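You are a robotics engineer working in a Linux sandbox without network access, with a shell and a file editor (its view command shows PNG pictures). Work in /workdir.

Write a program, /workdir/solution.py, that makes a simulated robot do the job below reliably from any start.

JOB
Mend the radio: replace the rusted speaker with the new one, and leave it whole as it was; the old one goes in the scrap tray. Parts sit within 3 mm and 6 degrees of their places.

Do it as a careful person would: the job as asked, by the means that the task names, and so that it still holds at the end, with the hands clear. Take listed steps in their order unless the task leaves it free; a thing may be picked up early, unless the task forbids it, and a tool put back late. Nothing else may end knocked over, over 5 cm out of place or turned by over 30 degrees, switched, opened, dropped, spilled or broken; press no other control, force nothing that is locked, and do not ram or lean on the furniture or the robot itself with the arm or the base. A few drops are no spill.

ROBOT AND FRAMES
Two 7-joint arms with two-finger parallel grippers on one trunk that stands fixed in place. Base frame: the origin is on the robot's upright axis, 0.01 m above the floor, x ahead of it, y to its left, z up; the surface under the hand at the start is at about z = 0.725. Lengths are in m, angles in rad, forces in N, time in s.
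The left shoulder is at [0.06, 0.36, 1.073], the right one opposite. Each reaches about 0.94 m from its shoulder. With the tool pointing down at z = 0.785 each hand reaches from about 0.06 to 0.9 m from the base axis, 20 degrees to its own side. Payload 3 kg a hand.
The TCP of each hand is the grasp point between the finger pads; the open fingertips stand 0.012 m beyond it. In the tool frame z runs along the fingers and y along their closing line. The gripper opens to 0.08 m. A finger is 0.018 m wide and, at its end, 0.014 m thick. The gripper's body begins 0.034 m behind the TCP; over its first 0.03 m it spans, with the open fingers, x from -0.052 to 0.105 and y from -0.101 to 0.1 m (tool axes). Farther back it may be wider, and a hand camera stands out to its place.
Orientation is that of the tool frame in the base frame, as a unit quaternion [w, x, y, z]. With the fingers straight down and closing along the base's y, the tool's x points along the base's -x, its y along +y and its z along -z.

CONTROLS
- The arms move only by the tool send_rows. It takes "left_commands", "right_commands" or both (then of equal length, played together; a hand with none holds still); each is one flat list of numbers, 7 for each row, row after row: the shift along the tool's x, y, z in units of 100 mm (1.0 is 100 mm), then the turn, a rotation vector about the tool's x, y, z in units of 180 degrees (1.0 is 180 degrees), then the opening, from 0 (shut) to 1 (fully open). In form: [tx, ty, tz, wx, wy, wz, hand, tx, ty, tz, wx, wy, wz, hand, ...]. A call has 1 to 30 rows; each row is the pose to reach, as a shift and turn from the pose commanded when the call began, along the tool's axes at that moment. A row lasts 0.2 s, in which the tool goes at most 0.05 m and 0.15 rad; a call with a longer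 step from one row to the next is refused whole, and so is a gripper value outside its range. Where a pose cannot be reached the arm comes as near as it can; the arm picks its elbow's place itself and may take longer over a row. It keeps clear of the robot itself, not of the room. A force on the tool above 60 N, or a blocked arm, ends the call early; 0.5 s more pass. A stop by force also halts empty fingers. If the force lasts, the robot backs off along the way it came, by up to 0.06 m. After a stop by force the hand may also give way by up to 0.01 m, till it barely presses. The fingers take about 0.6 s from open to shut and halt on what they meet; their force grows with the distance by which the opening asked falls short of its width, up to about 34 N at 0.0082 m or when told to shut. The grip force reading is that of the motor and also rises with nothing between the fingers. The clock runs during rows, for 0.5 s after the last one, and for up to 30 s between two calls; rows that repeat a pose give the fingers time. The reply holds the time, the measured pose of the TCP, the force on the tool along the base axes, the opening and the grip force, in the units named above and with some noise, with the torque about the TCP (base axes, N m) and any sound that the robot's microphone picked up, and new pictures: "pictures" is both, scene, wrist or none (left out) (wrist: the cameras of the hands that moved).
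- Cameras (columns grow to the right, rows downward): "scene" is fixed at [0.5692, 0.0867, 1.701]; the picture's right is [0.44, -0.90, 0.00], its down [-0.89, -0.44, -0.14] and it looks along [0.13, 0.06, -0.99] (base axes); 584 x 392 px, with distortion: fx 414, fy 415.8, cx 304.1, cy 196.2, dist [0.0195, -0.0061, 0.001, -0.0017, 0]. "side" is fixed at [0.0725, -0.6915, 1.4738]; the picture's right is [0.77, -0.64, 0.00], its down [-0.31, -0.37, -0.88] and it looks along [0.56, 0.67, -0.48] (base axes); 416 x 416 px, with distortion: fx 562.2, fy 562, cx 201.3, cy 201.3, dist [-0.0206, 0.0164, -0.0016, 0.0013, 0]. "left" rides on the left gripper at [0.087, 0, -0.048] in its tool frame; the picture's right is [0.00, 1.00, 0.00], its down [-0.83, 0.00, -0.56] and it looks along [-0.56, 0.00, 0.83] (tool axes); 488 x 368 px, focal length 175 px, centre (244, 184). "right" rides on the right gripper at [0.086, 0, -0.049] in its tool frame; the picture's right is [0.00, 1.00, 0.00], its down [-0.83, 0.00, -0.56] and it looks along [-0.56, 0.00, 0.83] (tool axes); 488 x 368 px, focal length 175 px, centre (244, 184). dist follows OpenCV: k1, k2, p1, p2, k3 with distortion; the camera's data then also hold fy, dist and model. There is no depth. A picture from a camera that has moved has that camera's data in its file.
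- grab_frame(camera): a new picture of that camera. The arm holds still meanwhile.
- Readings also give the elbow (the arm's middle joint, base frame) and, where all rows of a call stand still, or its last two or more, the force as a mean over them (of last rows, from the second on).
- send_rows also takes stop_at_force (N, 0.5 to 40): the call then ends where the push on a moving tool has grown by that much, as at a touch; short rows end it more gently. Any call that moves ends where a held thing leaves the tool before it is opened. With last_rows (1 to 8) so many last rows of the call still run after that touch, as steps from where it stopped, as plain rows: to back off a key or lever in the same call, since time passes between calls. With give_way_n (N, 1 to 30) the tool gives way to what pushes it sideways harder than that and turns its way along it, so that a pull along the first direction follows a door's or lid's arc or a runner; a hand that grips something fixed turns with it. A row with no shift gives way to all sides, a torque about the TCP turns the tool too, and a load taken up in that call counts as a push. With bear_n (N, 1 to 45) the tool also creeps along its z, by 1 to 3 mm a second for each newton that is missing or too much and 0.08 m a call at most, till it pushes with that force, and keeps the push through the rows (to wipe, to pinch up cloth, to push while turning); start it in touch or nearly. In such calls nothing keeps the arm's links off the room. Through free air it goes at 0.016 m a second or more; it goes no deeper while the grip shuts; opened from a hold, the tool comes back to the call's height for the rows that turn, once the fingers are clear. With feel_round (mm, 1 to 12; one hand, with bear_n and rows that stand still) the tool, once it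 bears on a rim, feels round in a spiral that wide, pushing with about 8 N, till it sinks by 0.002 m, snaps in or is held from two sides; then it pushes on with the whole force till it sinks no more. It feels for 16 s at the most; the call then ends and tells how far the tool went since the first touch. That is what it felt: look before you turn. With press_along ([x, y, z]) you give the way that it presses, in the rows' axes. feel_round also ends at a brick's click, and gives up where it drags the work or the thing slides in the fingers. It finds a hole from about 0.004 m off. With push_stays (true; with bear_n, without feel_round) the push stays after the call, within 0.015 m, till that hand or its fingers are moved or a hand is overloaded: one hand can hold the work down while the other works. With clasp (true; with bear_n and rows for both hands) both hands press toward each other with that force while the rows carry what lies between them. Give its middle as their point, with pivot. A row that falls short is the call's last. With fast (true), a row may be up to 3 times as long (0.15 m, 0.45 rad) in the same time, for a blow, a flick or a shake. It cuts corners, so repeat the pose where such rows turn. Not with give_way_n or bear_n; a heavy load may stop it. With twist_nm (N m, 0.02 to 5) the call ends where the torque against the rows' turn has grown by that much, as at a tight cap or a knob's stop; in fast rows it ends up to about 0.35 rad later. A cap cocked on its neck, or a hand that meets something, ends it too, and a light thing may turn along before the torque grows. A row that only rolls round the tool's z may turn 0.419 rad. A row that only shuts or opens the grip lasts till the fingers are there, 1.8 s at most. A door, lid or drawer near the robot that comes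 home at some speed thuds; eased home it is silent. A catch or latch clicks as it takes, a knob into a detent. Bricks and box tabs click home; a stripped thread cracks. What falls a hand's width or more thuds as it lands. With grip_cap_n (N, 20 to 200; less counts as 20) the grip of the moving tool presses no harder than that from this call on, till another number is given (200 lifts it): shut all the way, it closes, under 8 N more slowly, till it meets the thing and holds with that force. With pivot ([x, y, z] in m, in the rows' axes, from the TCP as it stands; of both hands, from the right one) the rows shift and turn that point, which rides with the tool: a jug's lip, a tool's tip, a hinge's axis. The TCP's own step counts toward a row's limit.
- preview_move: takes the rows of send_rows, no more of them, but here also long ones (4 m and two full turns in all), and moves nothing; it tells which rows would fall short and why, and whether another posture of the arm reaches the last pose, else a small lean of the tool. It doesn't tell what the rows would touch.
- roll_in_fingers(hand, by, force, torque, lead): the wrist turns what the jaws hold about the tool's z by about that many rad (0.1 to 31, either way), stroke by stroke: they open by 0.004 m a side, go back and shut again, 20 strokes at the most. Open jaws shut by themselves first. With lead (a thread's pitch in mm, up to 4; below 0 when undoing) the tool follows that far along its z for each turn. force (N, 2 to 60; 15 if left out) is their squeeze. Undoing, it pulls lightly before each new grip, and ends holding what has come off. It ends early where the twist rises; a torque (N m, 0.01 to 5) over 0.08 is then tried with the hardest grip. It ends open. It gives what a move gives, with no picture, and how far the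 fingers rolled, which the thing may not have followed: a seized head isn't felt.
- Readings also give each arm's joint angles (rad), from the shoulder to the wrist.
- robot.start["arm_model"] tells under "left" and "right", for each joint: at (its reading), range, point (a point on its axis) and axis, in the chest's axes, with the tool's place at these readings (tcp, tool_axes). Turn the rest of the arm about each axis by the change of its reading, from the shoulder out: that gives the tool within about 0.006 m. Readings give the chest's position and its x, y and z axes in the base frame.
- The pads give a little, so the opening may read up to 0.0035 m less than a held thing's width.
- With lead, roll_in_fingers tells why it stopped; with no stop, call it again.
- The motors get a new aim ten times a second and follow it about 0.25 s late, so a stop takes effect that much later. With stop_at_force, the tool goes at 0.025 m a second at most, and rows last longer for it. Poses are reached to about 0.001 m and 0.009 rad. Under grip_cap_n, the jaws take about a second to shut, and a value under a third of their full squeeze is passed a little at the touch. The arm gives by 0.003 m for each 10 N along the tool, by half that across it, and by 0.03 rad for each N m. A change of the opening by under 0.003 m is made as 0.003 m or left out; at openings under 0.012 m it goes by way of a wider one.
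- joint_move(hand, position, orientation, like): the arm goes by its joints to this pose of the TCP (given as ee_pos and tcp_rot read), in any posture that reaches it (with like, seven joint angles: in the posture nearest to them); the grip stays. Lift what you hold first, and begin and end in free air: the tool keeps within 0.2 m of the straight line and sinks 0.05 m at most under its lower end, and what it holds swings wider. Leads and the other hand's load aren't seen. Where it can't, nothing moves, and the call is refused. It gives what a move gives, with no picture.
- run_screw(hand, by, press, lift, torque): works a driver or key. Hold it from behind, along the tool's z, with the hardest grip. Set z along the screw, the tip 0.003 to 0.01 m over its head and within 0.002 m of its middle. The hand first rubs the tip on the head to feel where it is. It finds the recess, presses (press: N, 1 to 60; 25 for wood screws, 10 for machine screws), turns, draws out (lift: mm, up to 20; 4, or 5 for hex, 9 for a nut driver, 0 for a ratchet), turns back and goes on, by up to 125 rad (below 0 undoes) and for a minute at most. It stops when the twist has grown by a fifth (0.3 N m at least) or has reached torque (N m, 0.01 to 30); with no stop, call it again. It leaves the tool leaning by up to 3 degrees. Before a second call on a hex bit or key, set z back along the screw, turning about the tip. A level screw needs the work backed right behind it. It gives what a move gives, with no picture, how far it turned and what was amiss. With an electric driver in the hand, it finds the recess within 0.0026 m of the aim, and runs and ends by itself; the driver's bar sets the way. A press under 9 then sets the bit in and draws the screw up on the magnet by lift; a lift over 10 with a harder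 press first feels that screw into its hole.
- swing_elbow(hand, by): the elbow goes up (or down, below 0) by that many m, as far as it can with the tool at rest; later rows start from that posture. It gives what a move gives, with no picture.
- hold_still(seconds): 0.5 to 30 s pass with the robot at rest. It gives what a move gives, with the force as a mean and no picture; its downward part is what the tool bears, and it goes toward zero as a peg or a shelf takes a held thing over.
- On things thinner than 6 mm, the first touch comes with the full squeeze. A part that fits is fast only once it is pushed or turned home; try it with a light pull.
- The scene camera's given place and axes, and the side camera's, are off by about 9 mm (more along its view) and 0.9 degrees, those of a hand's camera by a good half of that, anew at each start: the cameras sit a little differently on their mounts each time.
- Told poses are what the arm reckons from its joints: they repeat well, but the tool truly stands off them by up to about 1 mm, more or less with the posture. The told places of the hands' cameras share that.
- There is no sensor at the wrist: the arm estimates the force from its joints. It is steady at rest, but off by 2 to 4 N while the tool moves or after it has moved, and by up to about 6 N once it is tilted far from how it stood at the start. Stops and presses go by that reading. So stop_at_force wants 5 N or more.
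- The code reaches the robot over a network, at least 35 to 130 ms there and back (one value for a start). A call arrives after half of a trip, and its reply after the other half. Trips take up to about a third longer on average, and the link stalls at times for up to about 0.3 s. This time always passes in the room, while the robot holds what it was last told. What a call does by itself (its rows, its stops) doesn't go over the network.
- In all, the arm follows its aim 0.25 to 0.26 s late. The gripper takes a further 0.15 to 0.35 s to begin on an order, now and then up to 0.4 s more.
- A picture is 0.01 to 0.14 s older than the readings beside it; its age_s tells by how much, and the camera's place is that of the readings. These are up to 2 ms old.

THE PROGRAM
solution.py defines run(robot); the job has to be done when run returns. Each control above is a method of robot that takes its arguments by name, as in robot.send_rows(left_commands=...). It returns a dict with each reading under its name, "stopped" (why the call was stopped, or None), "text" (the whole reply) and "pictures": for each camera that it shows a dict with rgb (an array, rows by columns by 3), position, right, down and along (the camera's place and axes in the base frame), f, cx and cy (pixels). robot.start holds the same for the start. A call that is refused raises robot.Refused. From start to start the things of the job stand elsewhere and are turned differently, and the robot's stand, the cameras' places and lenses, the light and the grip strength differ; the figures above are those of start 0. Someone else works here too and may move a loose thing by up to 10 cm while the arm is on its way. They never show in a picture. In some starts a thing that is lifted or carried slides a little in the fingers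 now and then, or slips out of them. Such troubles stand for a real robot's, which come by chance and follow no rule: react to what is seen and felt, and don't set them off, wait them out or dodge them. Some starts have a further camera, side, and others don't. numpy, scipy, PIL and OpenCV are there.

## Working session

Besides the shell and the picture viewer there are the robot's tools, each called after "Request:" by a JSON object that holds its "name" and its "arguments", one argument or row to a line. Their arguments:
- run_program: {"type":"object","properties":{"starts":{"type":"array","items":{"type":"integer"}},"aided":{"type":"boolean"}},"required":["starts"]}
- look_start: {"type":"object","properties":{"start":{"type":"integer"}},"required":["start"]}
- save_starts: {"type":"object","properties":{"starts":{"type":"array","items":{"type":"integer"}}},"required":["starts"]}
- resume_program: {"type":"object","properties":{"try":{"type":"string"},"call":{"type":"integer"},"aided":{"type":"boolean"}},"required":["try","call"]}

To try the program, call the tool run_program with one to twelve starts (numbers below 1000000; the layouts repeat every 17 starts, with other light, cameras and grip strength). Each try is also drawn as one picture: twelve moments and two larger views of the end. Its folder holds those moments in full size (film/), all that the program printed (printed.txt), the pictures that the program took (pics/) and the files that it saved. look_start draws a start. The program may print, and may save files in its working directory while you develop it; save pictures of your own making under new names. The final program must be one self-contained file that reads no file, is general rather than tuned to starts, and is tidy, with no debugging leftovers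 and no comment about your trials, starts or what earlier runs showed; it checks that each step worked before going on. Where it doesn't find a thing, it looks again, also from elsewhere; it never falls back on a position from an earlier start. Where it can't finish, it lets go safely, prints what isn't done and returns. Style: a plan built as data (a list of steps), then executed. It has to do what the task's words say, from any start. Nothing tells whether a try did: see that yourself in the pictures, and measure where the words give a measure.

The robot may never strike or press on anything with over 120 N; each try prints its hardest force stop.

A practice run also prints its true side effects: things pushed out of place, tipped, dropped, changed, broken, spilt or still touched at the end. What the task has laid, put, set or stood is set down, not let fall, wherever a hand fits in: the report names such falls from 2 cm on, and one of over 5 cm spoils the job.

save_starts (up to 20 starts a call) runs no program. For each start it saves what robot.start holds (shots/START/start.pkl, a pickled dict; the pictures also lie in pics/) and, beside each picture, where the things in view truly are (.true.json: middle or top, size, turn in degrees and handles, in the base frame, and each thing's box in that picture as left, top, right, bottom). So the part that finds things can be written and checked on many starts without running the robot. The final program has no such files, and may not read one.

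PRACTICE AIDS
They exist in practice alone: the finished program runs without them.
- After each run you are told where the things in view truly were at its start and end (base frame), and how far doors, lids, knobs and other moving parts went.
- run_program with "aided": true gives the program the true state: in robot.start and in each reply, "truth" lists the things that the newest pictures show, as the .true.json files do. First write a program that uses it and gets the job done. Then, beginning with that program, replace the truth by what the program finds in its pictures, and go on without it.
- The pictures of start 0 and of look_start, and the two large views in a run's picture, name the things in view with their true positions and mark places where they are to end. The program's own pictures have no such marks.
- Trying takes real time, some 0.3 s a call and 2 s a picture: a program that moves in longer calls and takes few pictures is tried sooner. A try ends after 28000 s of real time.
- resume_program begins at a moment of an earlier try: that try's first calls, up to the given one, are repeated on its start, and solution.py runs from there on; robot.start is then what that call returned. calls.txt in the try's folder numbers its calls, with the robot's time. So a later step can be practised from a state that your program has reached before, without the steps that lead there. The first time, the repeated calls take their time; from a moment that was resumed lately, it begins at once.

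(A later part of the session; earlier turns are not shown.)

Request:
{"name": "run_program", "arguments": {
  "starts": [226,227,228,229,230,231,232,233],
  "aided": true
}}

```text
start 226: the program ran to its end; ended at 664 s after 397 calls; force stops 0; side effects: none; picture: runs/054_start226/film.png
truly, at the start (base frame, m): new speaker middle [0.68, -0.02, 0.74], turned -125.0 degrees; radio chassis middle [0.784, 0.223, 0.783], turned -93.0 degrees; flat battery pack middle [0.783, 0.198, 0.785], turned -93.0 degrees; belt clip middle [0.785, 0.258, 0.799], turned -93.0 degrees; scrap tray top [0.693, 0.447, 0.737], turned -93.0 degrees; log book middle [0.588, -0.259, 0.742], turned -89.0 degrees; scrap tray middle [0.693, 0.447, 0.744], turned -93.0 degrees; yellow t-shirt middle [0.771, -0.396, 0.738], its own corners (two of the hem, then the upper outer ends) [[0.994, -0.127, 0.735], [0.972, -0.624, 0.735], [0.631, -0.758, 0.736], [0.932, -0.106, 0.736]], the middle of its top edge [0.901, -0.49, 0.739], 61% lying open; radio housing middle [0.785, 0.276, 0.771], turned -93.0 degrees
truly, at the end (base frame, m): radio chassis middle [0.784, 0.223, 0.783], turned -92.0 degrees; flat battery pack middle [0.783, 0.199, 0.785], turned -93.0 degrees; belt clip middle [0.786, 0.259, 0.799], turned -93.0 degrees; rusted speaker middle [0.692, 0.45, 0.744], turned -91.0 degrees; scrap tray top [0.693, 0.447, 0.737], turned -93.0 degrees; scrap tray middle [0.693, 0.447, 0.744], turned -93.0 degrees; yellow t-shirt middle [0.771, -0.396, 0.738], its own corners (two of the hem, then the upper outer ends) [[0.994, -0.127, 0.735], [0.972, -0.624, 0.735], [0.631, -0.758, 0.736], [0.932, -0.106, 0.736]], the middle of its top edge [0.901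, -0.49, 0.739], 61% lying open; log book middle [0.588, -0.259, 0.742], turned -89.0 degrees; radio housing middle [0.785, 0.277, 0.771], turned -92.0 degrees; torch middle [0.771, -0.748, 0.777], turned -93.0 degrees; earpiece case middle [0.852, -0.741, 0.745], turned -93.0 degrees
[397] The radio is mended.
calls 397 pics 72 sim 664 real 522

start 227: the program ran to its end; ended at 553 s after 269 calls; force stops 0; side effects: mend case was pushed out of place; picture: runs/054_start227/film.png
truly, at the start (base frame, m): new speaker middle [0.673, 0.032, 0.736], turned -96.0 degrees; radio chassis middle [0.81, 0.239, 0.778], turned -91.0 degrees; flat battery pack middle [0.81, 0.215, 0.78], turned -91.0 degrees; belt clip middle [0.811, 0.274, 0.795], turned -91.0 degrees; scrap tray top [0.714, 0.461, 0.734], turned -91.0 degrees; log book middle [0.627, -0.248, 0.739], turned -87.0 degrees; scrap tray middle [0.714, 0.461, 0.74], turned -91.0 degrees; radio housing middle [0.81, 0.291, 0.767], turned -91.0 degrees
truly, at the end (base frame, m): new speaker middle [0.628, 0.336, 0.736], turned -96.0 degrees; speaker retainer middle [0.65, 0.104, 0.741], turned -92.0 degrees; circuit board middle [0.727, -0.014, 0.735], turned -33.0 degrees; shield can middle [0.724, 0.096, 0.735], turned -91.0 degrees; radio chassis middle [0.631, 0.617, 0.739], turned -88.0 degrees; flat battery pack middle [0.645, -0.064, 0.738], turned -91.0 degrees; belt clip middle [0.62, 0.44, 0.736], turned -91.0 degrees; rusted speaker middle [0.649, 0.104, 0.739], turned -92.0 degrees; scrap tray top [0.714, 0.461, 0.734], turned -91.0 degrees; scrap tray middle [0.714, 0.461, 0.74], turned -91.0 degrees; log book middle [0.627, -0.248, 0.739], turned -87.0 degrees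; yellow t-shirt middle [0.814, -0.381, 0.734], its own corners (two of the hem, then the upper outer ends) [[1.029, -0.105, 0.731], [1.021, -0.603, 0.731], [0.683, -0.745, 0.732], [0.966, -0.086, 0.732]], the middle of its top edge [0.946, -0.47, 0.736], 61% lying open; radio housing middle [0.65, 0.186, 0.759], turned -92.0 degrees; torch middle [0.823, -0.732, 0.776], turned -91.0 degrees; earpiece case middle [0.903, -0.723, 0.742], turned -91.0 degrees
[183] take out board: the load slipped in the left hand
[190] DRAG board
[200] DRAG board
[210] DRAG board
[225] HANDOVER board
[227] UNWIND left [-0.871, 0.286, 0.682] [-0.871, 0.286, 0.682]
[242] take out board: the load slipped in the right hand
[256] take out board: the right hand fell short of its aim
[257] take out board: the right hand fell short of its aim
[258] take out board: the right hand fell short of its aim
[259] take out board: the right hand fell short of its aim
[260] take out board: the right hand fell short of its aim
[261] take out board: the right hand fell short of its aim
[262] take out board: the right hand fell short of its aim
[263] take out board: the right hand fell short of its aim
[269] UNWIND right [1.054, 1.045, -1.508] [-0.805, 0.258, 0.609]
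[269] Not done: take out board, take out ring, scrap old speaker, put in new speaker, put in ring, put in board, put in can, put in chassis, put in battery,
calls 269 pics 50 sim 553 real 499

start 228: the program ran to its end; ended at 820 s after 477 calls; force stops 0; side effects: none; picture: runs/054_start228/film.png
truly, at the start (base frame, m): new speaker middle [0.752, -0.012, 0.747], turned -73.0 degrees; radio chassis middle [0.812, 0.209, 0.792], turned -92.0 degrees; flat battery pack middle [0.811, 0.183, 0.793], turned -92.0 degrees; belt clip middle [0.813, 0.246, 0.809], turned -92.0 degrees; scrap tray top [0.719, 0.432, 0.744], turned -92.0 degrees; scrap tray middle [0.719, 0.432, 0.751], turned -92.0 degrees; log book middle [0.62, -0.275, 0.748], turned -88.0 degrees; radio housing middle [0.812, 0.265, 0.779], turned -92.0 degrees
truly, at the end (base frame, m): new speaker middle [0.812, 0.178, 0.758], turned -73.0 degrees; radio chassis middle [0.812, 0.21, 0.792], turned -92.0 degrees; flat battery pack middle [0.812, 0.184, 0.793], turned -91.0 degrees; belt clip middle [0.813, 0.247, 0.809], turned -92.0 degrees; rusted speaker middle [0.721, 0.436, 0.751], turned -90.0 degrees; scrap tray top [0.72, 0.432, 0.744], turned -92.0 degrees; scrap tray middle [0.72, 0.432, 0.751], turned -92.0 degrees; log book middle [0.62, -0.275, 0.748], turned -88.0 degrees; yellow t-shirt middle [0.806, -0.41, 0.745], its own corners (two of the hem, then the upper outer ends) [[1.026, -0.139, 0.742], [1.009, -0.636, 0.742], [0.669, -0.773, 0.743], [0.963, -0.118, 0.743]], the middle of its top edge [0.936, -0.502, 0.746], 61% lying open; radio housing middle [0.813, 0.265, 0.779], turned -92.0 degrees; earpiece case middle [0.889, -0.754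, 0.753], turned -92.0 degrees
[117] take out battery: the load slipped in the right hand
[198] take out board: the load slipped in the left hand
[280] still v61 ring False e0.00 c0.39 TRUE d[-75.9 -40.4   0.1] yaw+0.0 tilt 0
[311] lower_into ring False touch at [-0.26 -0.42  8.82  0.23  0.19  0.13]
[447] radio to holder: the load slipped in the left hand
[477] The radio is mended.
calls 477 pics 99 sim 820 real 631

start 229: the program ran to its end; ended at 861 s after 540 calls; force stops 0; side effects: none; picture: runs/054_start229/film.png
truly, at the start (base frame, m): new speaker middle [0.626, -0.054, 0.75], turned -77.0 degrees; radio chassis middle [0.793, 0.159, 0.793], turned -97.0 degrees; flat battery pack middle [0.79, 0.135, 0.794], turned -97.0 degrees; belt clip middle [0.797, 0.195, 0.809], turned -97.0 degrees; scrap tray top [0.719, 0.39, 0.747], turned -97.0 degrees; scrap tray middle [0.719, 0.39, 0.754], turned -97.0 degrees; radio housing middle [0.797, 0.212, 0.781], turned -97.0 degrees; log book middle [0.562, -0.307, 0.752], turned -93.0 degrees
truly, at the end (base frame, m): new speaker middle [0.79, 0.13, 0.761], turned -79.0 degrees; radio chassis middle [0.793, 0.16, 0.793], turned -97.0 degrees; flat battery pack middle [0.79, 0.136, 0.794], turned -97.0 degrees; belt clip middle [0.797, 0.195, 0.809], turned -97.0 degrees; rusted speaker middle [0.717, 0.397, 0.754], turned -90.0 degrees; scrap tray top [0.719, 0.39, 0.747], turned -97.0 degrees; yellow t-shirt middle [0.736, -0.457, 0.748], its own corners (two of the hem, then the upper outer ends) [[0.977, -0.205, 0.745], [0.92, -0.699, 0.745], [0.57, -0.807, 0.746], [0.916, -0.179, 0.746]], the middle of its top edge [0.858, -0.559, 0.749], 61% lying open; scrap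 tray middle [0.719, 0.39, 0.754], turned -97.0 degrees; log book middle [0.562, -0.307, 0.752], turned -93.0 degrees; radio housing middle [0.798, 0.213, 0.781], turned -97.0 degrees
[254] lower_into ring False touch at [ 0.64  0.39  8.61  0.   -0.16 -0.08]
[269] still v55 board False e0.00 c-0.00 TRUE d[-94.1  11.   -0.2] yaw+0.3 tilt 0
[480] lower_into radio False touch at [-0.12 -0.1   6.08 -0.03  0.03 -0.2 ]
[486] lower_into radio False touch at [-0.38  0.03  5.44  0.67  0.06 -0.3 ]
[506] lower_into radio False touch at [-0.23  0.34  6.57  0.01  0.18 -0.15]
[514] lower_into radio False touch at [-0.19  0.37  6.22  0.08  0.   -0.21]
[540] The radio is mended.
calls 540 pics 109 sim 861 real 715

start 230: the program ran to its end; ended at 762 s after 469 calls; force stops 0; side effects: none; picture: runs/054_start230/film.png
truly, at the start (base frame, m): new speaker middle [0.715, -0.094, 0.747], turned -84.0 degrees; radio chassis middle [0.816, 0.146, 0.79], turned -98.0 degrees; flat battery pack middle [0.813, 0.122, 0.791], turned -98.0 degrees; belt clip middle [0.821, 0.181, 0.806], turned -98.0 degrees; scrap tray top [0.746, 0.377, 0.745], turned -98.0 degrees; log book middle [0.578, -0.316, 0.75], turned -94.0 degrees; scrap tray middle [0.746, 0.377, 0.753], turned -98.0 degrees
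truly, at the end (base frame, m): new speaker middle [0.813, 0.117, 0.758], turned -84.0 degrees; radio chassis middle [0.816, 0.147, 0.79], turned -98.0 degrees; flat battery pack middle [0.813, 0.123, 0.791], turned -98.0 degrees; belt clip middle [0.821, 0.181, 0.806], turned -98.0 degrees; rusted speaker middle [0.744, 0.38, 0.752], turned -89.0 degrees; scrap tray top [0.746, 0.377, 0.745], turned -98.0 degrees; yellow t-shirt middle [0.749, -0.469, 0.746], its own corners (two of the hem, then the upper outer ends) [[0.995, -0.221, 0.743], [0.929, -0.714, 0.743], [0.577, -0.817, 0.744], [0.934, -0.194, 0.744]], the middle of its top edge [0.87, -0.574, 0.747], 61% lying open; scrap tray middle [0.746, 0.377, 0.753], turned -98.0 degrees; log book middle [0.578, -0.316, 0.75], turned -94.0 degrees; torch middle [0.718, -0.819, 0.791], turned -98.0 degrees; radio housing middle [0.822, 0.199, 0.778], turned -98.0 degrees; earpiece case middle [0.798, -0.82, 0.753], turned -98.0 degrees
[258] lower_into ring False touch at [ 0.36 -0.2   8.23  0.   -0.05 -0.25]
[272] lower_into ring False touch at [ 0.68 -0.18  7.99 -0.01  0.03 -0.18]
[300] lower_into ring False touch at [ 0.89  0.13  8.85 -0.   -0.04 -0.07]
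[379] still v71 battery False e0.00 c0.00 TRUE d[-87.9   8.3   0.6] yaw+2.1 tilt 0
[469] The radio is mended.
calls 469 pics 87 sim 762 real 587

start 231: the program ran to its end; ended at 643 s after 391 calls; force stops 0; side effects: none; picture: runs/054_start231/film.png
truly, at the start (base frame, m): new speaker middle [0.637, 0.04, 0.731], turned -89.0 degrees; radio chassis middle [0.79, 0.221, 0.772], turned -93.0 degrees; flat battery pack middle [0.789, 0.198, 0.774], turned -93.0 degrees; belt clip middle [0.792, 0.254, 0.788], turned -93.0 degrees; scrap tray top [0.701, 0.445, 0.729], turned -93.0 degrees; scrap tray middle [0.701, 0.445, 0.737], turned -93.0 degrees; log book middle [0.592, -0.26, 0.735], turned -89.0 degrees
truly, at the end (base frame, m): new speaker middle [0.789, 0.194, 0.742], turned -91.0 degrees; radio chassis middle [0.79, 0.221, 0.772], turned -92.0 degrees; flat battery pack middle [0.789, 0.198, 0.774], turned -92.0 degrees; belt clip middle [0.792, 0.255, 0.788], turned -93.0 degrees; rusted speaker middle [0.703, 0.448, 0.736], turned -90.0 degrees; scrap tray top [0.702, 0.446, 0.729], turned -93.0 degrees; scrap tray middle [0.702, 0.446, 0.737], turned -93.0 degrees; yellow t-shirt middle [0.775, -0.398, 0.73], its own corners (two of the hem, then the upper outer ends) [[0.999, -0.13, 0.727], [0.975, -0.627, 0.727], [0.633, -0.759, 0.728], [0.936, -0.108, 0.728]], the middle of its top edge [0.904, -0.492, 0.731], 61% lying open; log book middle [0.592, -0.26, 0.735], turned -89.0 degrees; radio housing middle [0.791, 0.271, 0.761], turned -92.0 degrees; torch middle [0.773, -0.749, 0.774], turned -93.0 degrees; earpiece case middle [0.853, -0.743, 0.737], turned -93.0 degrees
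[391] The radio is mended.
calls 391 pics 75 sim 643 real 497

start 232: the program ran to its end; ended at 713 s after 436 calls; force stops 0; side effects: none; picture: runs/054_start232/film.png
truly, at the start (base frame, m): new speaker middle [0.766, 0.021, 0.747], turned -94.0 degrees; radio chassis middle [0.788, 0.271, 0.789], turned -88.0 degrees; flat battery pack middle [0.789, 0.247, 0.791], turned -88.0 degrees; belt clip middle [0.787, 0.306, 0.806], turned -88.0 degrees; scrap tray top [0.681, 0.488, 0.744], turned -88.0 degrees; log book middle [0.629, -0.224, 0.75], turned -84.0 degrees; radio housing middle [0.785, 0.324, 0.777], turned -88.0 degrees
truly, at the end (base frame, m): new speaker middle [0.789, 0.241, 0.758], turned -96.0 degrees; radio chassis middle [0.788, 0.272, 0.789], turned -88.0 degrees; flat battery pack middle [0.789, 0.247, 0.791], turned -89.0 degrees; belt clip middle [0.787, 0.307, 0.806], turned -88.0 degrees; rusted speaker middle [0.681, 0.491, 0.751], turned -90.0 degrees; scrap tray top [0.681, 0.488, 0.744], turned -88.0 degrees; scrap tray middle [0.681, 0.488, 0.751], turned -88.0 degrees; radio housing middle [0.785, 0.324, 0.777], turned -88.0 degrees; log book middle [0.629, -0.224, 0.75], turned -84.0 degrees; yellow t-shirt middle [0.823, -0.347, 0.745], its own corners (two of the hem, then the upper outer ends) [[1.025, -0.061, 0.742], [1.041, -0.559, 0.742], [0.711, -0.718, 0.742], [0.961, -0.045, 0.742]], the middle of its top edge [0.96, -0.43, 0.746], 61% lying open; torch middle [0.85, -0.697, 0.79], turned -88.0 degrees; earpiece case middle [0.93, -0.685, 0.751], turned -88.0 degrees
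[436] The radio is mended.
calls 436 pics 79 sim 713 real 608

start 233: the program ran to its end; ended at 898 s after 532 calls; force stops 0; side effects: none; picture: runs/054_start233/film.png
truly, at the start (base frame, m): new speaker middle [0.651, 0.037, 0.742], turned -125.0 degrees; radio chassis middle [0.79, 0.207, 0.787], turned -92.0 degrees; flat battery pack middle [0.789, 0.181, 0.789], turned -92.0 degrees; belt clip middle [0.791, 0.245, 0.805], turned -92.0 degrees; scrap tray top [0.698, 0.431, 0.739], turned -92.0 degrees; scrap tray middle [0.698, 0.431, 0.746], turned -92.0 degrees; log book middle [0.599, -0.277, 0.744], turned -88.0 degrees
truly, at the end (base frame, m): new speaker middle [0.789, 0.176, 0.754], turned -123.0 degrees; radio chassis middle [0.791, 0.208, 0.788], turned -92.0 degrees; flat battery pack middle [0.79, 0.182, 0.789], turned -92.0 degrees; belt clip middle [0.792, 0.245, 0.805], turned -92.0 degrees; scrap tray top [0.698, 0.431, 0.739], turned -92.0 degrees; scrap tray middle [0.698, 0.431, 0.746], turned -92.0 degrees; yellow t-shirt middle [0.784, -0.412, 0.74], its own corners (two of the hem, then the upper outer ends) [[1.004, -0.14, 0.737], [0.988, -0.638, 0.737], [0.648, -0.775, 0.738], [0.941, -0.12, 0.738]], the middle of its top edge [0.915, -0.504, 0.741], 61% lying open; log book middle [0.599, -0.277, 0.744], turned -88.0 degrees; radio housing middle [0.791, 0.264, 0.775], turned -92.0 degrees; earpiece case middle [0.868, -0.756, 0.747], turned -92.0 degrees
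[427] put in battery: the battery does not go in
[532] The radio is mended.
calls 532 pics 107 sim 898 real 679
```

```bash
cd /workdir && ls && wc -l src/* && cp -r src bak/9 2>/dev/null; cat src/d_arm.py
```

```text
__pycache__
bak
dev
lg.sh
mk.sh
mkdev.sh
mkres.sh
mv.sh
pics
runs
shots
solution.py
src
start0
tmp
tools.py
   217 src/a_geom.py
   107 src/b_shapes.py
   290 src/c_vision.py
   142 src/d_arm.py
   400 src/e_bench.py
   163 src/e_search.py
    68 src/e_spinch.py
   712 src/f_job.py
  2099 total
# ---------------------------------------------------------------- arms

PLAIN_POSTURE = [0, 0.2, 0, 2.2, 0, 0.8, 0]


class Trouble(Exception):
    """Something did not go as planned; the step may be tried again."""


class Overload(Trouble):
    """The robot stopped because the force on a hand passed its limit."""


def fingertip_depth(lean):
    """How far below the TCP the fingers end."""
    return 12 * np.cos(np.radians(lean)) + 9 * abs(np.sin(np.radians(lean)))


def hand_points(opening):
    """Points on the underside of a hand, in the tool's frame."""
    points = [(x, side * (opening / 2 + y), np.interp(y, (14, 14.1, 25, 32), (12, -5, -21, -34)))
              for x in np.linspace(-9, 9, 5) for side in (1, -1) for y in np.arange(0.5, 30, 3.3)]
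    points += [(x, y, np.interp(x, (-50, -36, 45, 105), (-43, -34, -34, -55)))
               for x in range(-50, 110, 14) for y in range(-98, 99, 14) if abs(x) < 40 or abs(y) < 45]
    return np.array(points)


class Arm:
    def __init__(self, robot, side, note):
        self.robot, self.side, self.note = robot, side, note
        self.sign = 1 if side == 'left' else -1
        self.shoulder = 1000 * np.array(robot.start['chest position']) + [60, 360 * self.sign, 0]
        self.load = None  # the width of what it holds
        self.read(robot.start)
        self.aim, self.opening = self.pose, self.width
        self.lens = None

    def read(self, reply):
        w, x, y, z = reply[self.side + '_tcp_rot']
        turn = Rotation.from_quat([x, y, z, w]).as_rotvec(degrees=True)
        self.pose = motion([*1000 * np.array(reply[self.side + '_ee_pos']), *turn])
        self.force = np.array(reply[self.side + '_wrist_force'])
        self.width = 1000 * reply[self.side + '_grip_width']
        self.joints = reply[self.side + '_joint angles']
        if 'is now the measured one' in (reply.get('stopped') or ''):
            self.aim = self.pose

    def spare_reach(self, tool):
        """How much farther the wrist could stretch with the tool at this pose."""
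        axis = tool[..., :3, 2]
        to_shoulder = self.shoulder - (tool[..., :3, 3] - 207 * axis)
        return 719 - np.hypot(norm(np.cross(to_shoulder, axis), axis=-1) - 88, (to_shoulder * axis).sum(-1))

    def within_reach(self, tool):
        """This pose, drawn toward the shoulder as far as is needed."""
        while self.spare_reach(tool) < 25:
            tool = at(*10 * unit(self.shoulder[:2] - tool[:2, 3])) @ tool
        return tool

    def hand(self, tool):
        fingers = [Thing(FINGER, tool @ at(yaw=turn) @ at(y=self.width / 2)) for turn in (0, 180)]
        return [*fingers, Thing(PALM, tool)]

    def move(self, *waypoints, opening=None, step=45, touch=None, rest=0):
        """Goes through the waypoints; tells whether a touch of that force ended the move."""
        if opening is not None:
            self.opening, self.load = min(opening, 80), None
        poses = []
        for first, last in zip((self.aim, *waypoints), waypoints):
            distance, angle = apart(first, last)
            count = int(max(distance / step, angle / 8)) + 1
            poses += [between(first, last, row / count) for row in range(1, count + 1)]
        poses += poses[-1:] * rest
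        return any(self.send(poses[row:row + 30], touch) for row in range(0, len(poses), 30))

    def send(self, poses, touch):
        rows = [[*steps_of(inv(self.aim) @ pose) / [100, 100, 100, 180, 180, 180],
                 np.clip(self.opening / 80, 0, 1)] for pose in poses]
        options = {self.side + '_commands': np.ravel(rows).tolist()}
        if touch:
            options['stop_at_force'] = touch
        reply = self.robot.send_rows(**options)
        self.note(reply)
        stop = reply['stopped'] or ''
        if self.load and ('left the tool' in stop or abs(self.width - self.load) > min(6, 0.8 * self.load)):
            self.load, stop = None, f'the load slipped in the {self.side} hand'
        if not stop and 'out of reach' not in reply['text']:
            self.aim = between(poses[-1], self.pose, 0.3 * (norm(self.force) < 8))  # keeps drift out
            return False
        if touch and 'as much as was asked' in stop:
            way, gone = ((pose - self.aim)[:3, 3] for pose in (poses[-1], self.pose))
            self.aim = between(self.aim, poses[-1], gone @ way / max(way @ way, 1))
            return True
        self.aim, self.load = self.pose, None if f'{self.side} hand' in stop else self.load
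        if 'passed its limit' in stop:
            raise Overload(stop)
        raise Trouble(stop or f'the {self.side} hand fell short of its aim')

    def rise(self, height, **options):
        return self.move(raised(self.aim, height), **options)

    def advance(self, distance, **options):
        return self.move(self.aim @ at(z=distance), **options)

    def strain(self, push):
        """With the fingers in touch: one step toward a push downward, or a pull if below zero.

        It leans a little with the fingers, so that the table's friction helps against tipping.
        """
        wanted = push * np.append(-0.18 * self.pose[:2, 2], 1)
        give = np.clip((self.force - wanted) * (0.15, 0.15, 0.35), -5, 5)
        self.move(at(*give) @ self.aim, step=1.5 if push > 0 else 8)

    def open_to(self, opening):
        self.move(self.aim, opening=opening, rest=1)

    def shut_on(self, width, leeway):
        """Shuts the fingers; tells whether they hold something of about that width, else opens them again."""
        opening = self.opening
        self.open_to(0)
        if max(width - 4, 0.4) < self.width < width + leeway:
            self.load = self.width
        else:
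            self.open_to(opening)
        return self.load is not None

    def settle(self, goal, tolerance):
        """Trims away what the joints' friction has left between the tool and its goal."""
        for _ in range(8):
            if norm(steps_of(inv(self.pose) @ goal) * [1, 1, 0.2, 0.3, 0.3, 1]) < tolerance:
                break
            self.move(goal)

    def unwind(self):
        """In free air: leaves a posture in which the shoulder is wound far round."""
        if abs(self.joints[0]) + abs(self.joints[2]) > 1.5:
            x, y, z, w = Rotation.from_matrix(self.pose[:3, :3]).as_quat().tolist()
            self.read(self.robot.joint_move(hand=self.side, position=(self.pose[:3, 3] / 1000).tolist(),
                                            orientation=[w, x, y, z], like=PLAIN_POSTURE))
            self.aim = self.pose
```

```bash
cd /workdir && cat src/f_job.py | head -420
```

```text
# ---------------------------------------------------------------- the job

WRIST = 125  # how far the tool may yaw either way
NUDGES = [(0, 0), (0, 0), (0, 0), (1, 0), (-1, 0), (0, 1), (0, -1), (2, 0), (-2, 0),
          (1, 1), (-1, -1), (1, -1), (-1, 1)]

Hold = namedtuple('Hold', 'arm tool width')  # the tool's pose in the frame of a thing's place


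def tool_for(thing, grip, pose=None):
    """The tool's pose for a grip on a thing, as it lies or at another pose."""
    height = grip.floor * thing.scale + 1 + fingertip_depth(grip.lean)
    place = thing.pose if pose is None else pose
    return place @ at(0, grip.y * thing.scale, height) @ pointing_down(grip.yaw, grip.lean)


def hold_for(arm, thing, grip):
    return Hold(arm, tool_for(thing, grip, np.eye(4)), grip.width * thing.scale)


def hold_on(thing):
    return Hold(thing.carrier, inv(thing.offset), thing.carrier.width)


def laid(thing, hold, most=1):
    """The pose in which a held thing meets a floor: as nearly upright as the hand allows, or less."""
    hand = hand_points(hold.width + 20)
    for share in np.linspace(most, 0, 16):
        pose = between(swing(hold.tool[:3, 2] + 1e-6, (0, 0, -1)), np.eye(4), share)
        pose = at(*-(pose @ thing.middle)[:2, 3] + thing.middle[:2, 3]) @ pose
        lowest = thing.moved_to(pose).points[:, 2].min()
        under = lowest - (carry(pose @ hold.tool, hand)[:, 2] - 4 * (hand[:, 2] < -30)).min()
        if under < 9:
            break
    return raised(pose, max(under, 0) - lowest)


class Job(Bench):
    def __init__(self, robot):
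        super().__init__(robot)
        self.first_views = []
        self.misses = Counter()

    # -- choosing places and grips

    def grips_of(self, thing):
        return [RADIO_GRIP] if thing is self.radio else PARTS[thing.name].grips

    def parking_holds(self, thing, hold):
        """How a hand with this hold would lay a thing down, and how the left one would take it again."""
        return [hold._replace(tool=laid(thing, hold) @ hold.tool),
                hold_for(self.left, thing, self.grips_of(thing)[0])]

    def clash(self, tool, opening, obstacles):
        """How much of a hand would be among the obstacles."""
        points = carry(tool, hand_points(opening))
        heights = obstacles[self.cells(points)]
        return np.maximum(self.table + heights + 4 * (heights > 0) - points[:, 2], 0).sum()

    def free_places(self, thing, holds, near, spare, margin, ignore=(), turn=0):
        """Poses on bare table, nearest first, at which these holds on a thing have the reach and the room."""
        obstacles = self.obstacles(thing, *ignore)
        room = np.minimum(self.room(obstacles == 0), self.room(self.table_top()) - 25)
        yaw = yaw_of(self.things['holder'].pose) + turn
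        wrist = wrap(yaw + yaw_of(holds[0].tool))
        yaw += np.clip(wrist, -WRIST, WRIST) - wrist
        footprint = thing.moved_to(at(yaw=yaw)).points[:, :2]
        spots = self.AREA[::2, ::2][room[::2, ::2] > margin]
        spots = spots[in_batches(lambda some: room[self.cells(some[:, None] + footprint)].min(1), spots) > margin]
        obstacles = widen(obstacles, 1)
        for x, y in spots[np.argsort(norm(spots - near, axis=1))]:
            pose = at(x, y, self.table, yaw)
            if all(arm.spare_reach(pose @ tool) > spare and not self.clash(pose @ tool, width + 20, obstacles)
                   for arm, tool, width in holds):
                yield pose

    def best_place(self, thing, holds, near, ignore=(), turns=(0,)):
        """A free place, well within reach and with room round it if there is one."""
        return next((place for turn in turns for spare, margin in ((70, 24), (45, 22), (25, 20), (12, 10))
                     for place in self.free_places(thing, holds, near, spare, margin, ignore, turn)), None)

    def choose_grip(self, thing):
        """An arm and a grip for a thing: the left hand's plain grip, if that has the reach and the room."""
        if thing.carrier:
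            return self.left, self.grips_of(thing)[0]
        turns = sorted(range(-90, 91, 15), key=abs) if thing.shape.round else (0, 180, -180)
        leans = (0,) if thing is self.radio else (0, 10, -10, 17, -20, 22, 27)
        obstacles, options = self.obstacles(thing), []
        for lean, arm, turn, grip in itertools.product(leans, (self.left, self.right), turns, self.grips_of(thing)):
            grip = grip._replace(yaw=grip.yaw + turn, lean=lean)
            tool = tool_for(thing, grip)
            spare = arm.spare_reach(tool)
            if spare > 3 and abs(yaw_of(thing.pose) + grip.yaw) < WRIST:
                cost = 2 * self.clash(tool, self.opening_for(thing, grip), obstacles) + max(0, 18 - spare)
                options.append((cost, arm, grip))
        if not options:
            raise Trouble(f'no hand can get at the {thing.name}')
        return min(options, key=lambda option: option[0])[1:]

    def opening_for(self, thing, grip):
        width = grip.width * thing.scale
        if thing.shape.round and thing.carrier is self.radio:
            return width / 2 + LEDGE_DISTANCE * thing.scale - 14
        return width + 15

    # -- handling

    def locate(self, thing, view):
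        """Updates a resting thing, and the radio if it lies in that; tells whether it was near its place."""
        outer, before = thing.carrier or thing, thing.pose
        if not self.track(outer, view):
            self.lose(outer, f'the {outer.name} is not where it was')
        if apart(before, thing.pose)[0] > 15:
            return False
        if thing.carrier and thing.name not in self.snapped and not self.track(thing, view, 3):
            self.lose(thing, f'the {thing.name} is not in its seat')
        return True

    def still_there(self, thing, view):
        others = self.others(thing) + view.hands
        return quality(refine(view, thing, others, thing.pose, (0.7, 0.7, 0.3, 0, 0, 0.5))) > 0.8

    def inspect(self, thing):
        middle = (thing.pose @ at(z=thing.shape.high[2] / 2))[:3, 3]
        if thing.carrier:
            middle = (self.radio.pose @ at(0, 5, 35))[:3, 3]
        return self.locate(thing, self.look_at(self.left, middle, 140, yaw_of(self.radio.pose), 82))

    def poise(self, arm, thing, grip):
        """Brings the open fingertips to just above a thing."""
        side = (0, 0.7, -0.7)[self.misses['grasp', thing.name] % 3]
        depth = (thing.shape.high[2] - grip.floor) * thing.scale + 3
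        goal = raised(tool_for(thing, grip), depth) @ at(y=side)
        arm.move(raised(goal, arm.aim[2, 3] - goal[2, 3]))
        if arm.move(goal, step=5, touch=9):
            self.lose(thing, f'the hand met something above the {thing.name}')
        arm.settle(goal, 0.5 if thing.shape.round and thing.carrier else 0.9)
        return depth

    def grasp(self, arm, thing, grip, depth):
        """Lowers the poised fingers round a thing and shuts them; gives its pose in the tool's frame."""
        goal = tool_for(thing, grip)
        thing.touch()
        if arm.rise(-depth, step=3, touch=7):
            if arm.pose[2, 3] > goal[2, 3] + 2.5:
                self.misses['grasp', thing.name] += 1
                self.lose(thing, f'a finger met something beside the {thing.name}')
            arm.rise(0.7)
        if not arm.shut_on(grip.width * thing.scale, 2.5):
            self.lose(thing, f'the fingers missed the {thing.name}')
        thing.askew, thing.fallen = arm is self.right or grip != self.grips_of(thing)[0], False
        x, _, z, _, pitch, _ = steps_of(inv(arm.pose) @ goal)
        return motion([x, 0, z, 0, pitch, 0]) @ inv(tool_for(thing, grip, np.eye(4)))

    def lift(self, arm):
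        """Draws a held thing straight up, clear of what it lay in."""
        load = carry(inv(arm.pose), self.held_by(arm).points)
        height = self.clearing(arm.pose, load, self.relief(self.standing()))
        arm.rise(max(height - arm.pose[2, 3], 8), step=5, rest=1)

    def pick_up(self, thing):
        for _ in range(4):
            if thing.shape.round:
                thing.put(at(*thing.pose[:3, 3], yaw_of(self.radio.pose)), thing.carrier)
            arm, grip = self.choose_grip(thing)
            self.stand_by(self.other(arm))
            self.travel(arm, raised(tool_for(thing, grip), 70), self.opening_for(thing, grip))
            if not self.locate(thing, self.look(arm)):
                continue
            depth = self.poise(arm, thing, grip)
            if self.still_there(thing.carrier or thing, self.look(arm)):
                thing.carrier, thing.offset = arm, self.grasp(arm, thing, grip, depth)
                return self.lift(arm)
        raise Trouble(f'the {thing.name} keeps moving')

    def fetch(self, thing):
        """Gets a thing squarely into the left hand's plain grip, laying it down in between if need be."""
        for _ in range(4):
            if not isinstance(thing.carrier, Arm):
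                self.pick_up(thing)
            if not thing.askew:
                return
            self.park(thing)
        raise Trouble(f'the {thing.name} cannot be gripped squarely')

    def let_go(self, arm, pose, carrier=None):
        """Leaves a thing at a pose, backs off and feels that the fingers are empty."""
        thing = self.held_by(arm)
        offset = thing.offset
        thing.put(pose, carrier)
        thing.touch()
        arm.open_to(self.opening_for(thing, self.grips_of(thing)[0]) if carrier else arm.width + 16)
        arm.advance(-45, step=8)
        arm.open_to(0)
        if arm.width > 1:
            thing.carrier, thing.offset, thing.askew, arm.load = arm, offset, True, arm.width
            raise Trouble(f'the {thing.name} clings to a finger')

    def set_down(self, thing, place, lie):
        """Puts a held thing down on the table or the tray's floor; gives a picture of it."""
        arm, goal = thing.carrier, place @ lie @ inv(thing.offset)
        self.travel(arm, raised(goal, HEADROOM + 4))
        arm.rise(-HEADROOM - 11, step=4, touch=7)
        early = arm.pose[2, 3] > goal[2, 3] + 7
        self.let_go(arm, at(*(arm.pose - goal)[:2, 3]) @ place)
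        view = self.look(arm)
        if early:
            self.bare[self.cells(thing.points)] = False
            self.lose(thing, f'the {thing.name} came to rest too high')
        return view

    def park(self, thing):
        """Lays a held thing upright on the table where the left hand can take it again."""
        near = self.places.get(thing.name, thing.pose)[:2, 3]
        if tilt_of(thing.offset) < 180 - FROM_BELOW:
            self.hand_over(thing)
        lie, holds = laid(thing, hold_on(thing)), self.parking_holds(thing, hold_on(thing))
        place = self.best_place(thing, holds, near, turns=(0, 45, -45, 90, -90, 135, -135, 180))
        if place is None:
            raise Trouble(f'there is no room for the {thing.name}')
        view = self.set_down(thing, place, lie)
        if tilt_of(lie) > 5:
            self.inspect(thing)
        else:
            self.locate(thing, view)

    def lower_into(self, thing, place, entry, pitch=0):
        """Lowers a held thing between its guides, one end first with a pitch; tells whether it got down."""
        arm = thing.carrier
        nudge = np.multiply(NUDGES[self.misses['fit', thing.name] % len(NUDGES)], 0.9)
        goal = place @ inv(thing.offset) @ at(*nudge)
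        start = raised(goal, entry + 3) @ motion([0, 0, 0, 0, pitch, 0])
        arm.move(raised(start, 8))
        if not arm.move(start, step=4, touch=7):
            arm.settle(start, 0.5)
            arm.move(raised(goal, 1.4), raised(goal, -1), step=2.5, touch=7)
        self.radio.touch()
        gap = (thing.points - thing.moved_to(place).points)[:, 2].max()
        if gap < (2 if thing is self.radio else 2.7) or thing.name in self.snapped:
            return True
        self.misses['fit', thing.name] += 1
        arm.rise(entry + 10, step=5)
        return False

    def bear_down(self, arm, force):
        """Brings the push of touching fingers to a force, unless a snap fit gives before."""
        snapped = self.snapped
        for _ in range(12):
            if abs(norm(arm.force) - force) < 3 or self.snapped != snapped:
                break
            arm.strain(force)

    def touch_down(self, arm, goal):
        """Sets the fingertips on a surface at about the goal."""
        if not arm.move(raised(goal, 8), step=5, touch=9):
            arm.settle(raised(goal, 8), 1)
        if not arm.rise(-18, step=3, touch=7) or abs(arm.pose[2, 3] - goal[2, 3]) > 4:
            raise Trouble('the radio is not as high as it should be there')

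    def pull_off(self, thing):
        """Undoes a snap fit: one hand holds the radio down, the other pulls the part."""
        radio, snap = self.radio, PARTS[thing.name].snap
        puller, holder = (self.left, self.right)[::1 if snap.puller == 'left' else -1]
        self.inspect(radio)
        self.radio_to_work_place()
        self.travel(self.left, raised(self.two_hand_tools(thing, radio.pose)[self.left], 40))
        tools = self.two_hand_tools(thing, radio.pose)
        self.travel(holder, raised(tools[holder], 40), snap.down.width * radio.scale)
        self.travel(puller, raised(tools[puller], 40), self.opening_for(thing, snap.pull))
        self.touch_down(holder, tools[holder])
        offset = self.grasp(puller, thing, snap.pull, self.poise(puller, thing, snap.pull))
        idle, gripped = puller.force[2], puller.pose
        for more in np.arange(7, 16, 0.5):
            pull, risen = idle - puller.force[2], puller.pose[2, 3] > gripped[2, 3] + 7
            if risen or pull > 48 or thing.name not in self.snapped:
                break
            with suppress(Overload):
                self.bear_down(holder, min(1.5 * pull + 16, 53))
                puller.strain(idle - pull - more)
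        if thing.name in self.snapped and risen and pull < 4:
            self.count_snaps(-1)
        if thing.name in self.snapped or not puller.load:
            puller.move(gripped, step=2)
            raise Trouble(f'the {thing.name} does not come off')
        thing.carrier, thing.offset = puller, offset
        puller.move(raised(gripped, puller.pose[2, 3] - gripped[2, 3]), step=4)
        holder.move(tools[holder], tools[holder] @ at(z=-35), step=6)
        self.stand_by(holder)
        self.lift(puller)

    def two_hand_tools(self, thing, pose):
        """Where each hand goes to pull a part off the radio at that pose."""
        snap = PARTS[thing.name].snap
        puller, holder = (self.left, self.right)[::1 if snap.puller == 'left' else -1]
        gap = (PARTS[thing.name].home[0] + snap.pull.y - snap.down.y) * (1 - thing.scale)
        return {puller: tool_for(thing, snap.pull, pose @ self.home(thing.name)),
                holder: tool_for(self.radio, snap.down, pose @ at(y=-gap))}

    def press_home(self, thing):
        """Presses a part that rests on its catch until it snaps in."""
        arm, part = self.left, PARTS[thing.name]
        y = 0 if thing.name != 'clip' else part.grips[0].y
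        top = 1e3 - cast(np.array([0, y, 1e3]), np.array([[0, 0, -1]]), [Thing(part.shape, np.eye(4))])[0][0]
        goal = tool_for(thing, Grip(y, top, 0, -90, 0))
        self.travel(arm, raised(goal, 40), 0)
        self.touch_down(arm, goal)
        if thing.name not in self.snapped:
            self.bear_down(arm, 54)
        arm.rise(50, step=6)
        thing.touch()

    # -- things that have fallen or been moved

    def surroundings(self, thing):
        things = [*self.standing(thing), Thing(FITTINGS, self.radio.pose, self.radio.scale)]
        return [other for other in things if apart(other.pose, thing.pose)[0] < other.radius + thing.radius + 120]

    def choose_pinch(self, thing):
        """An arm and a pinch for a thing that lies anyhow, or None; after a miss, likely another one."""
        if thing is self.radio and tilt_of(thing.pose) < 35:
            tool = tool_for(thing, RADIO_GRIP) @ at(z=-14)
            return self.left, Pinch(0, tool, RADIO_GRIP.width * thing.scale, 80, 14)
        unknown = self.obstacles(*self.things.values())
        jitter = 3 * self.misses['pinch', thing.name]
        options = [(pinch.cost + 6 * (arm is self.right) + jitter * self.random.normal(), arm, pinch)
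                   for pinch in pinches(thing, self.surroundings(thing), self.table)
                   for arm in (self.left, self.right) if abs(yaw_of(pinch.tool)) < WRIST
                   and min(arm.spare_reach(pinch.tool @ at(z=back)) for back in (0, -55)) > 8]
        return next(((arm, pinch) for _, arm, pinch in sorted(options, key=lambda option: option[0])
                     if not self.clash(pinch.tool, pinch.opening, unknown)), None)

    def close_on(self, arm, thing, pinch):
        """Slides the open fingers round a thing and takes it."""
        near = pinch.tool @ at(z=-3)
        if arm.move(near, step=5, touch=8):
            arm.advance(-50, step=8)
            raise Trouble(f'the hand met something on its way to the {thing.name}')
        arm.settle(near, 0.7)
        if arm.advance(pinch.depth + 3, step=3, touch=7):
            arm.advance(-0.7)
        if not arm.shut_on(pinch.width, 6):
            arm.advance(-50, step=8)
            raise Trouble(f'the fingers missed the {thing.name}')
        offset = inv(arm.pose) @ thing.pose
        thing.carrier, thing.offset = arm, at(y=(inv(pinch.tool) @ arm.pose)[1, 3]) @ offset
        thing.lost, thing.askew = False, True

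    def drag_free(self, thing):
        """With the fingertips on its top, draws a thing away from what stands round it."""
        arm, middle = self.left, (thing.pose @ thing.middle)[:3, 3]
        free = self.table + self.obstacles(thing) < thing.points[:, 2].max() - 3
        shifts = lattice((20, 4), (20, 4), None, None, None, None)
        comfort = np.sqrt(np.minimum(self.room(free), 35))[self.cells(carry(shifts, thing.points))]
        shift = shifts[comfort.sum(1).argmax()]
        steps = np.array(list(itertools.product(*[range(-24, 25, 4)] * 2, range(-120, 121, 15), (0, 20, -20))))
        tools = np.array([at(*middle + (x, y, 0)) @ pointing_down(yaw, lean) for x, y, yaw, lean in steps])
        own = free_travel(tools, hand_points(0), [thing])
        room = np.minimum(*(free_travel(ends, hand_points(0), self.surroundings(thing), 1.2) - own
                            for ends in (tools, shift @ tools)))
        ahead = shift[:, 3] * (1, 1, 0, 0) * (self.misses['drag', thing.name] % 2)
        cost = norm(steps * (1, 1, 0.02, 0.4) - ahead, axis=1) - 5 * np.minimum(room, 2)
        best = np.argmin(cost + 999 * (arm.spare_reach(tools) < 8))
        self.misses['drag', thing.name] += 1
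        self.travel(arm, tools[best] @ at(z=own[best] - 50), 0)
        arm.advance(60, step=5, touch=6)
        pressing = raised(arm.aim, -1.3)
        arm.move(pressing, shift @ pressing, step=3, touch=18)
        arm.rise(60, step=8)
        self.radio.touch()

    def make_room(self, thing):
        """Takes away a part that lies against a thing, or lifts it out on one; failing that, drags it free."""
        near = widen(self.relief([thing]), 4) > 0
        for other in self.others(thing):
            bears_it = other.carrier and other.radius > 2 * thing.radius
            loose = not (other.carrier or other.lost or self.scrapped(other))
            if other.name in PARTS and (bears_it or loose) and near[self.cells(other.points)].any():
                lie = inv(other.pose) @ thing.pose
                self.pick_up(other)
                self.park(other)
                return thing.put(other.pose @ lie if bears_it else thing.pose)
        self.drag_free(thing)

    def hand_over(self, thing):
        """Rights a thing that is held upside down by passing it to the other hand."""
        giver = thing.carrier
        taker, held = self.other(giver), inv(thing.offset)
        meeting = at(*self.radio.pose[:2, 3], self.table + 190)
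        facing = {arm: meeting @ motion([0, 0, 0, -90 * arm.sign, 0, 0]) for arm in (giver, taker)}

        def cost(option):
            pinch, pose = option
            return pinch.cost + 0.2 * max(apart(facing[arm] @ pointing_down(), pose @ tool)[1]
                                          for arm, tool in ((giver, held), (taker, pinch.tool)))

        ways = pinches(thing.moved_to(np.eye(4)), giver.hand(held), -100)[:30]
        if not ways:
            raise Trouble(f'the {thing.name} cannot be handed over')
        poses = facing[taker] @ lattice(None, None, None, None, None, (180, 15))
        pinch, pose = min(itertools.product(ways, poses), key=cost)
        pinch = pinch._replace(tool=pose @ pinch.tool)
        self.clear_hands()
        giver.move(pose @ held @ at(z=-100), pose @ held, step=30)
        giver.settle(pose @ held, 0.7)
        taker.move(pinch.tool @ at(z=-140), pinch.tool @ at(z=-35), opening=pinch.opening)
        try:
            self.close_on(taker, thing, pinch)
            giver.open_to(giver.width + 16)
        finally:
            giver.advance(-140, step=15)
        self.clear_hands()

    def scrapped(self, thing):
        points = carry(inv(self.tray.pose), thing.points)
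        return (thing.name == 'old speaker' and not thing.carrier and points[:, 2].mean() < TRAY_RIM
                and np.all(np.abs(points[:, :2]) < self.tray.shape.high[:2]))

    def rests_well(self, thing):
        """Tells whether a thing that was found lies upright on the table or in its seat, and notes that."""
        seat = self.seat(thing.name)
```

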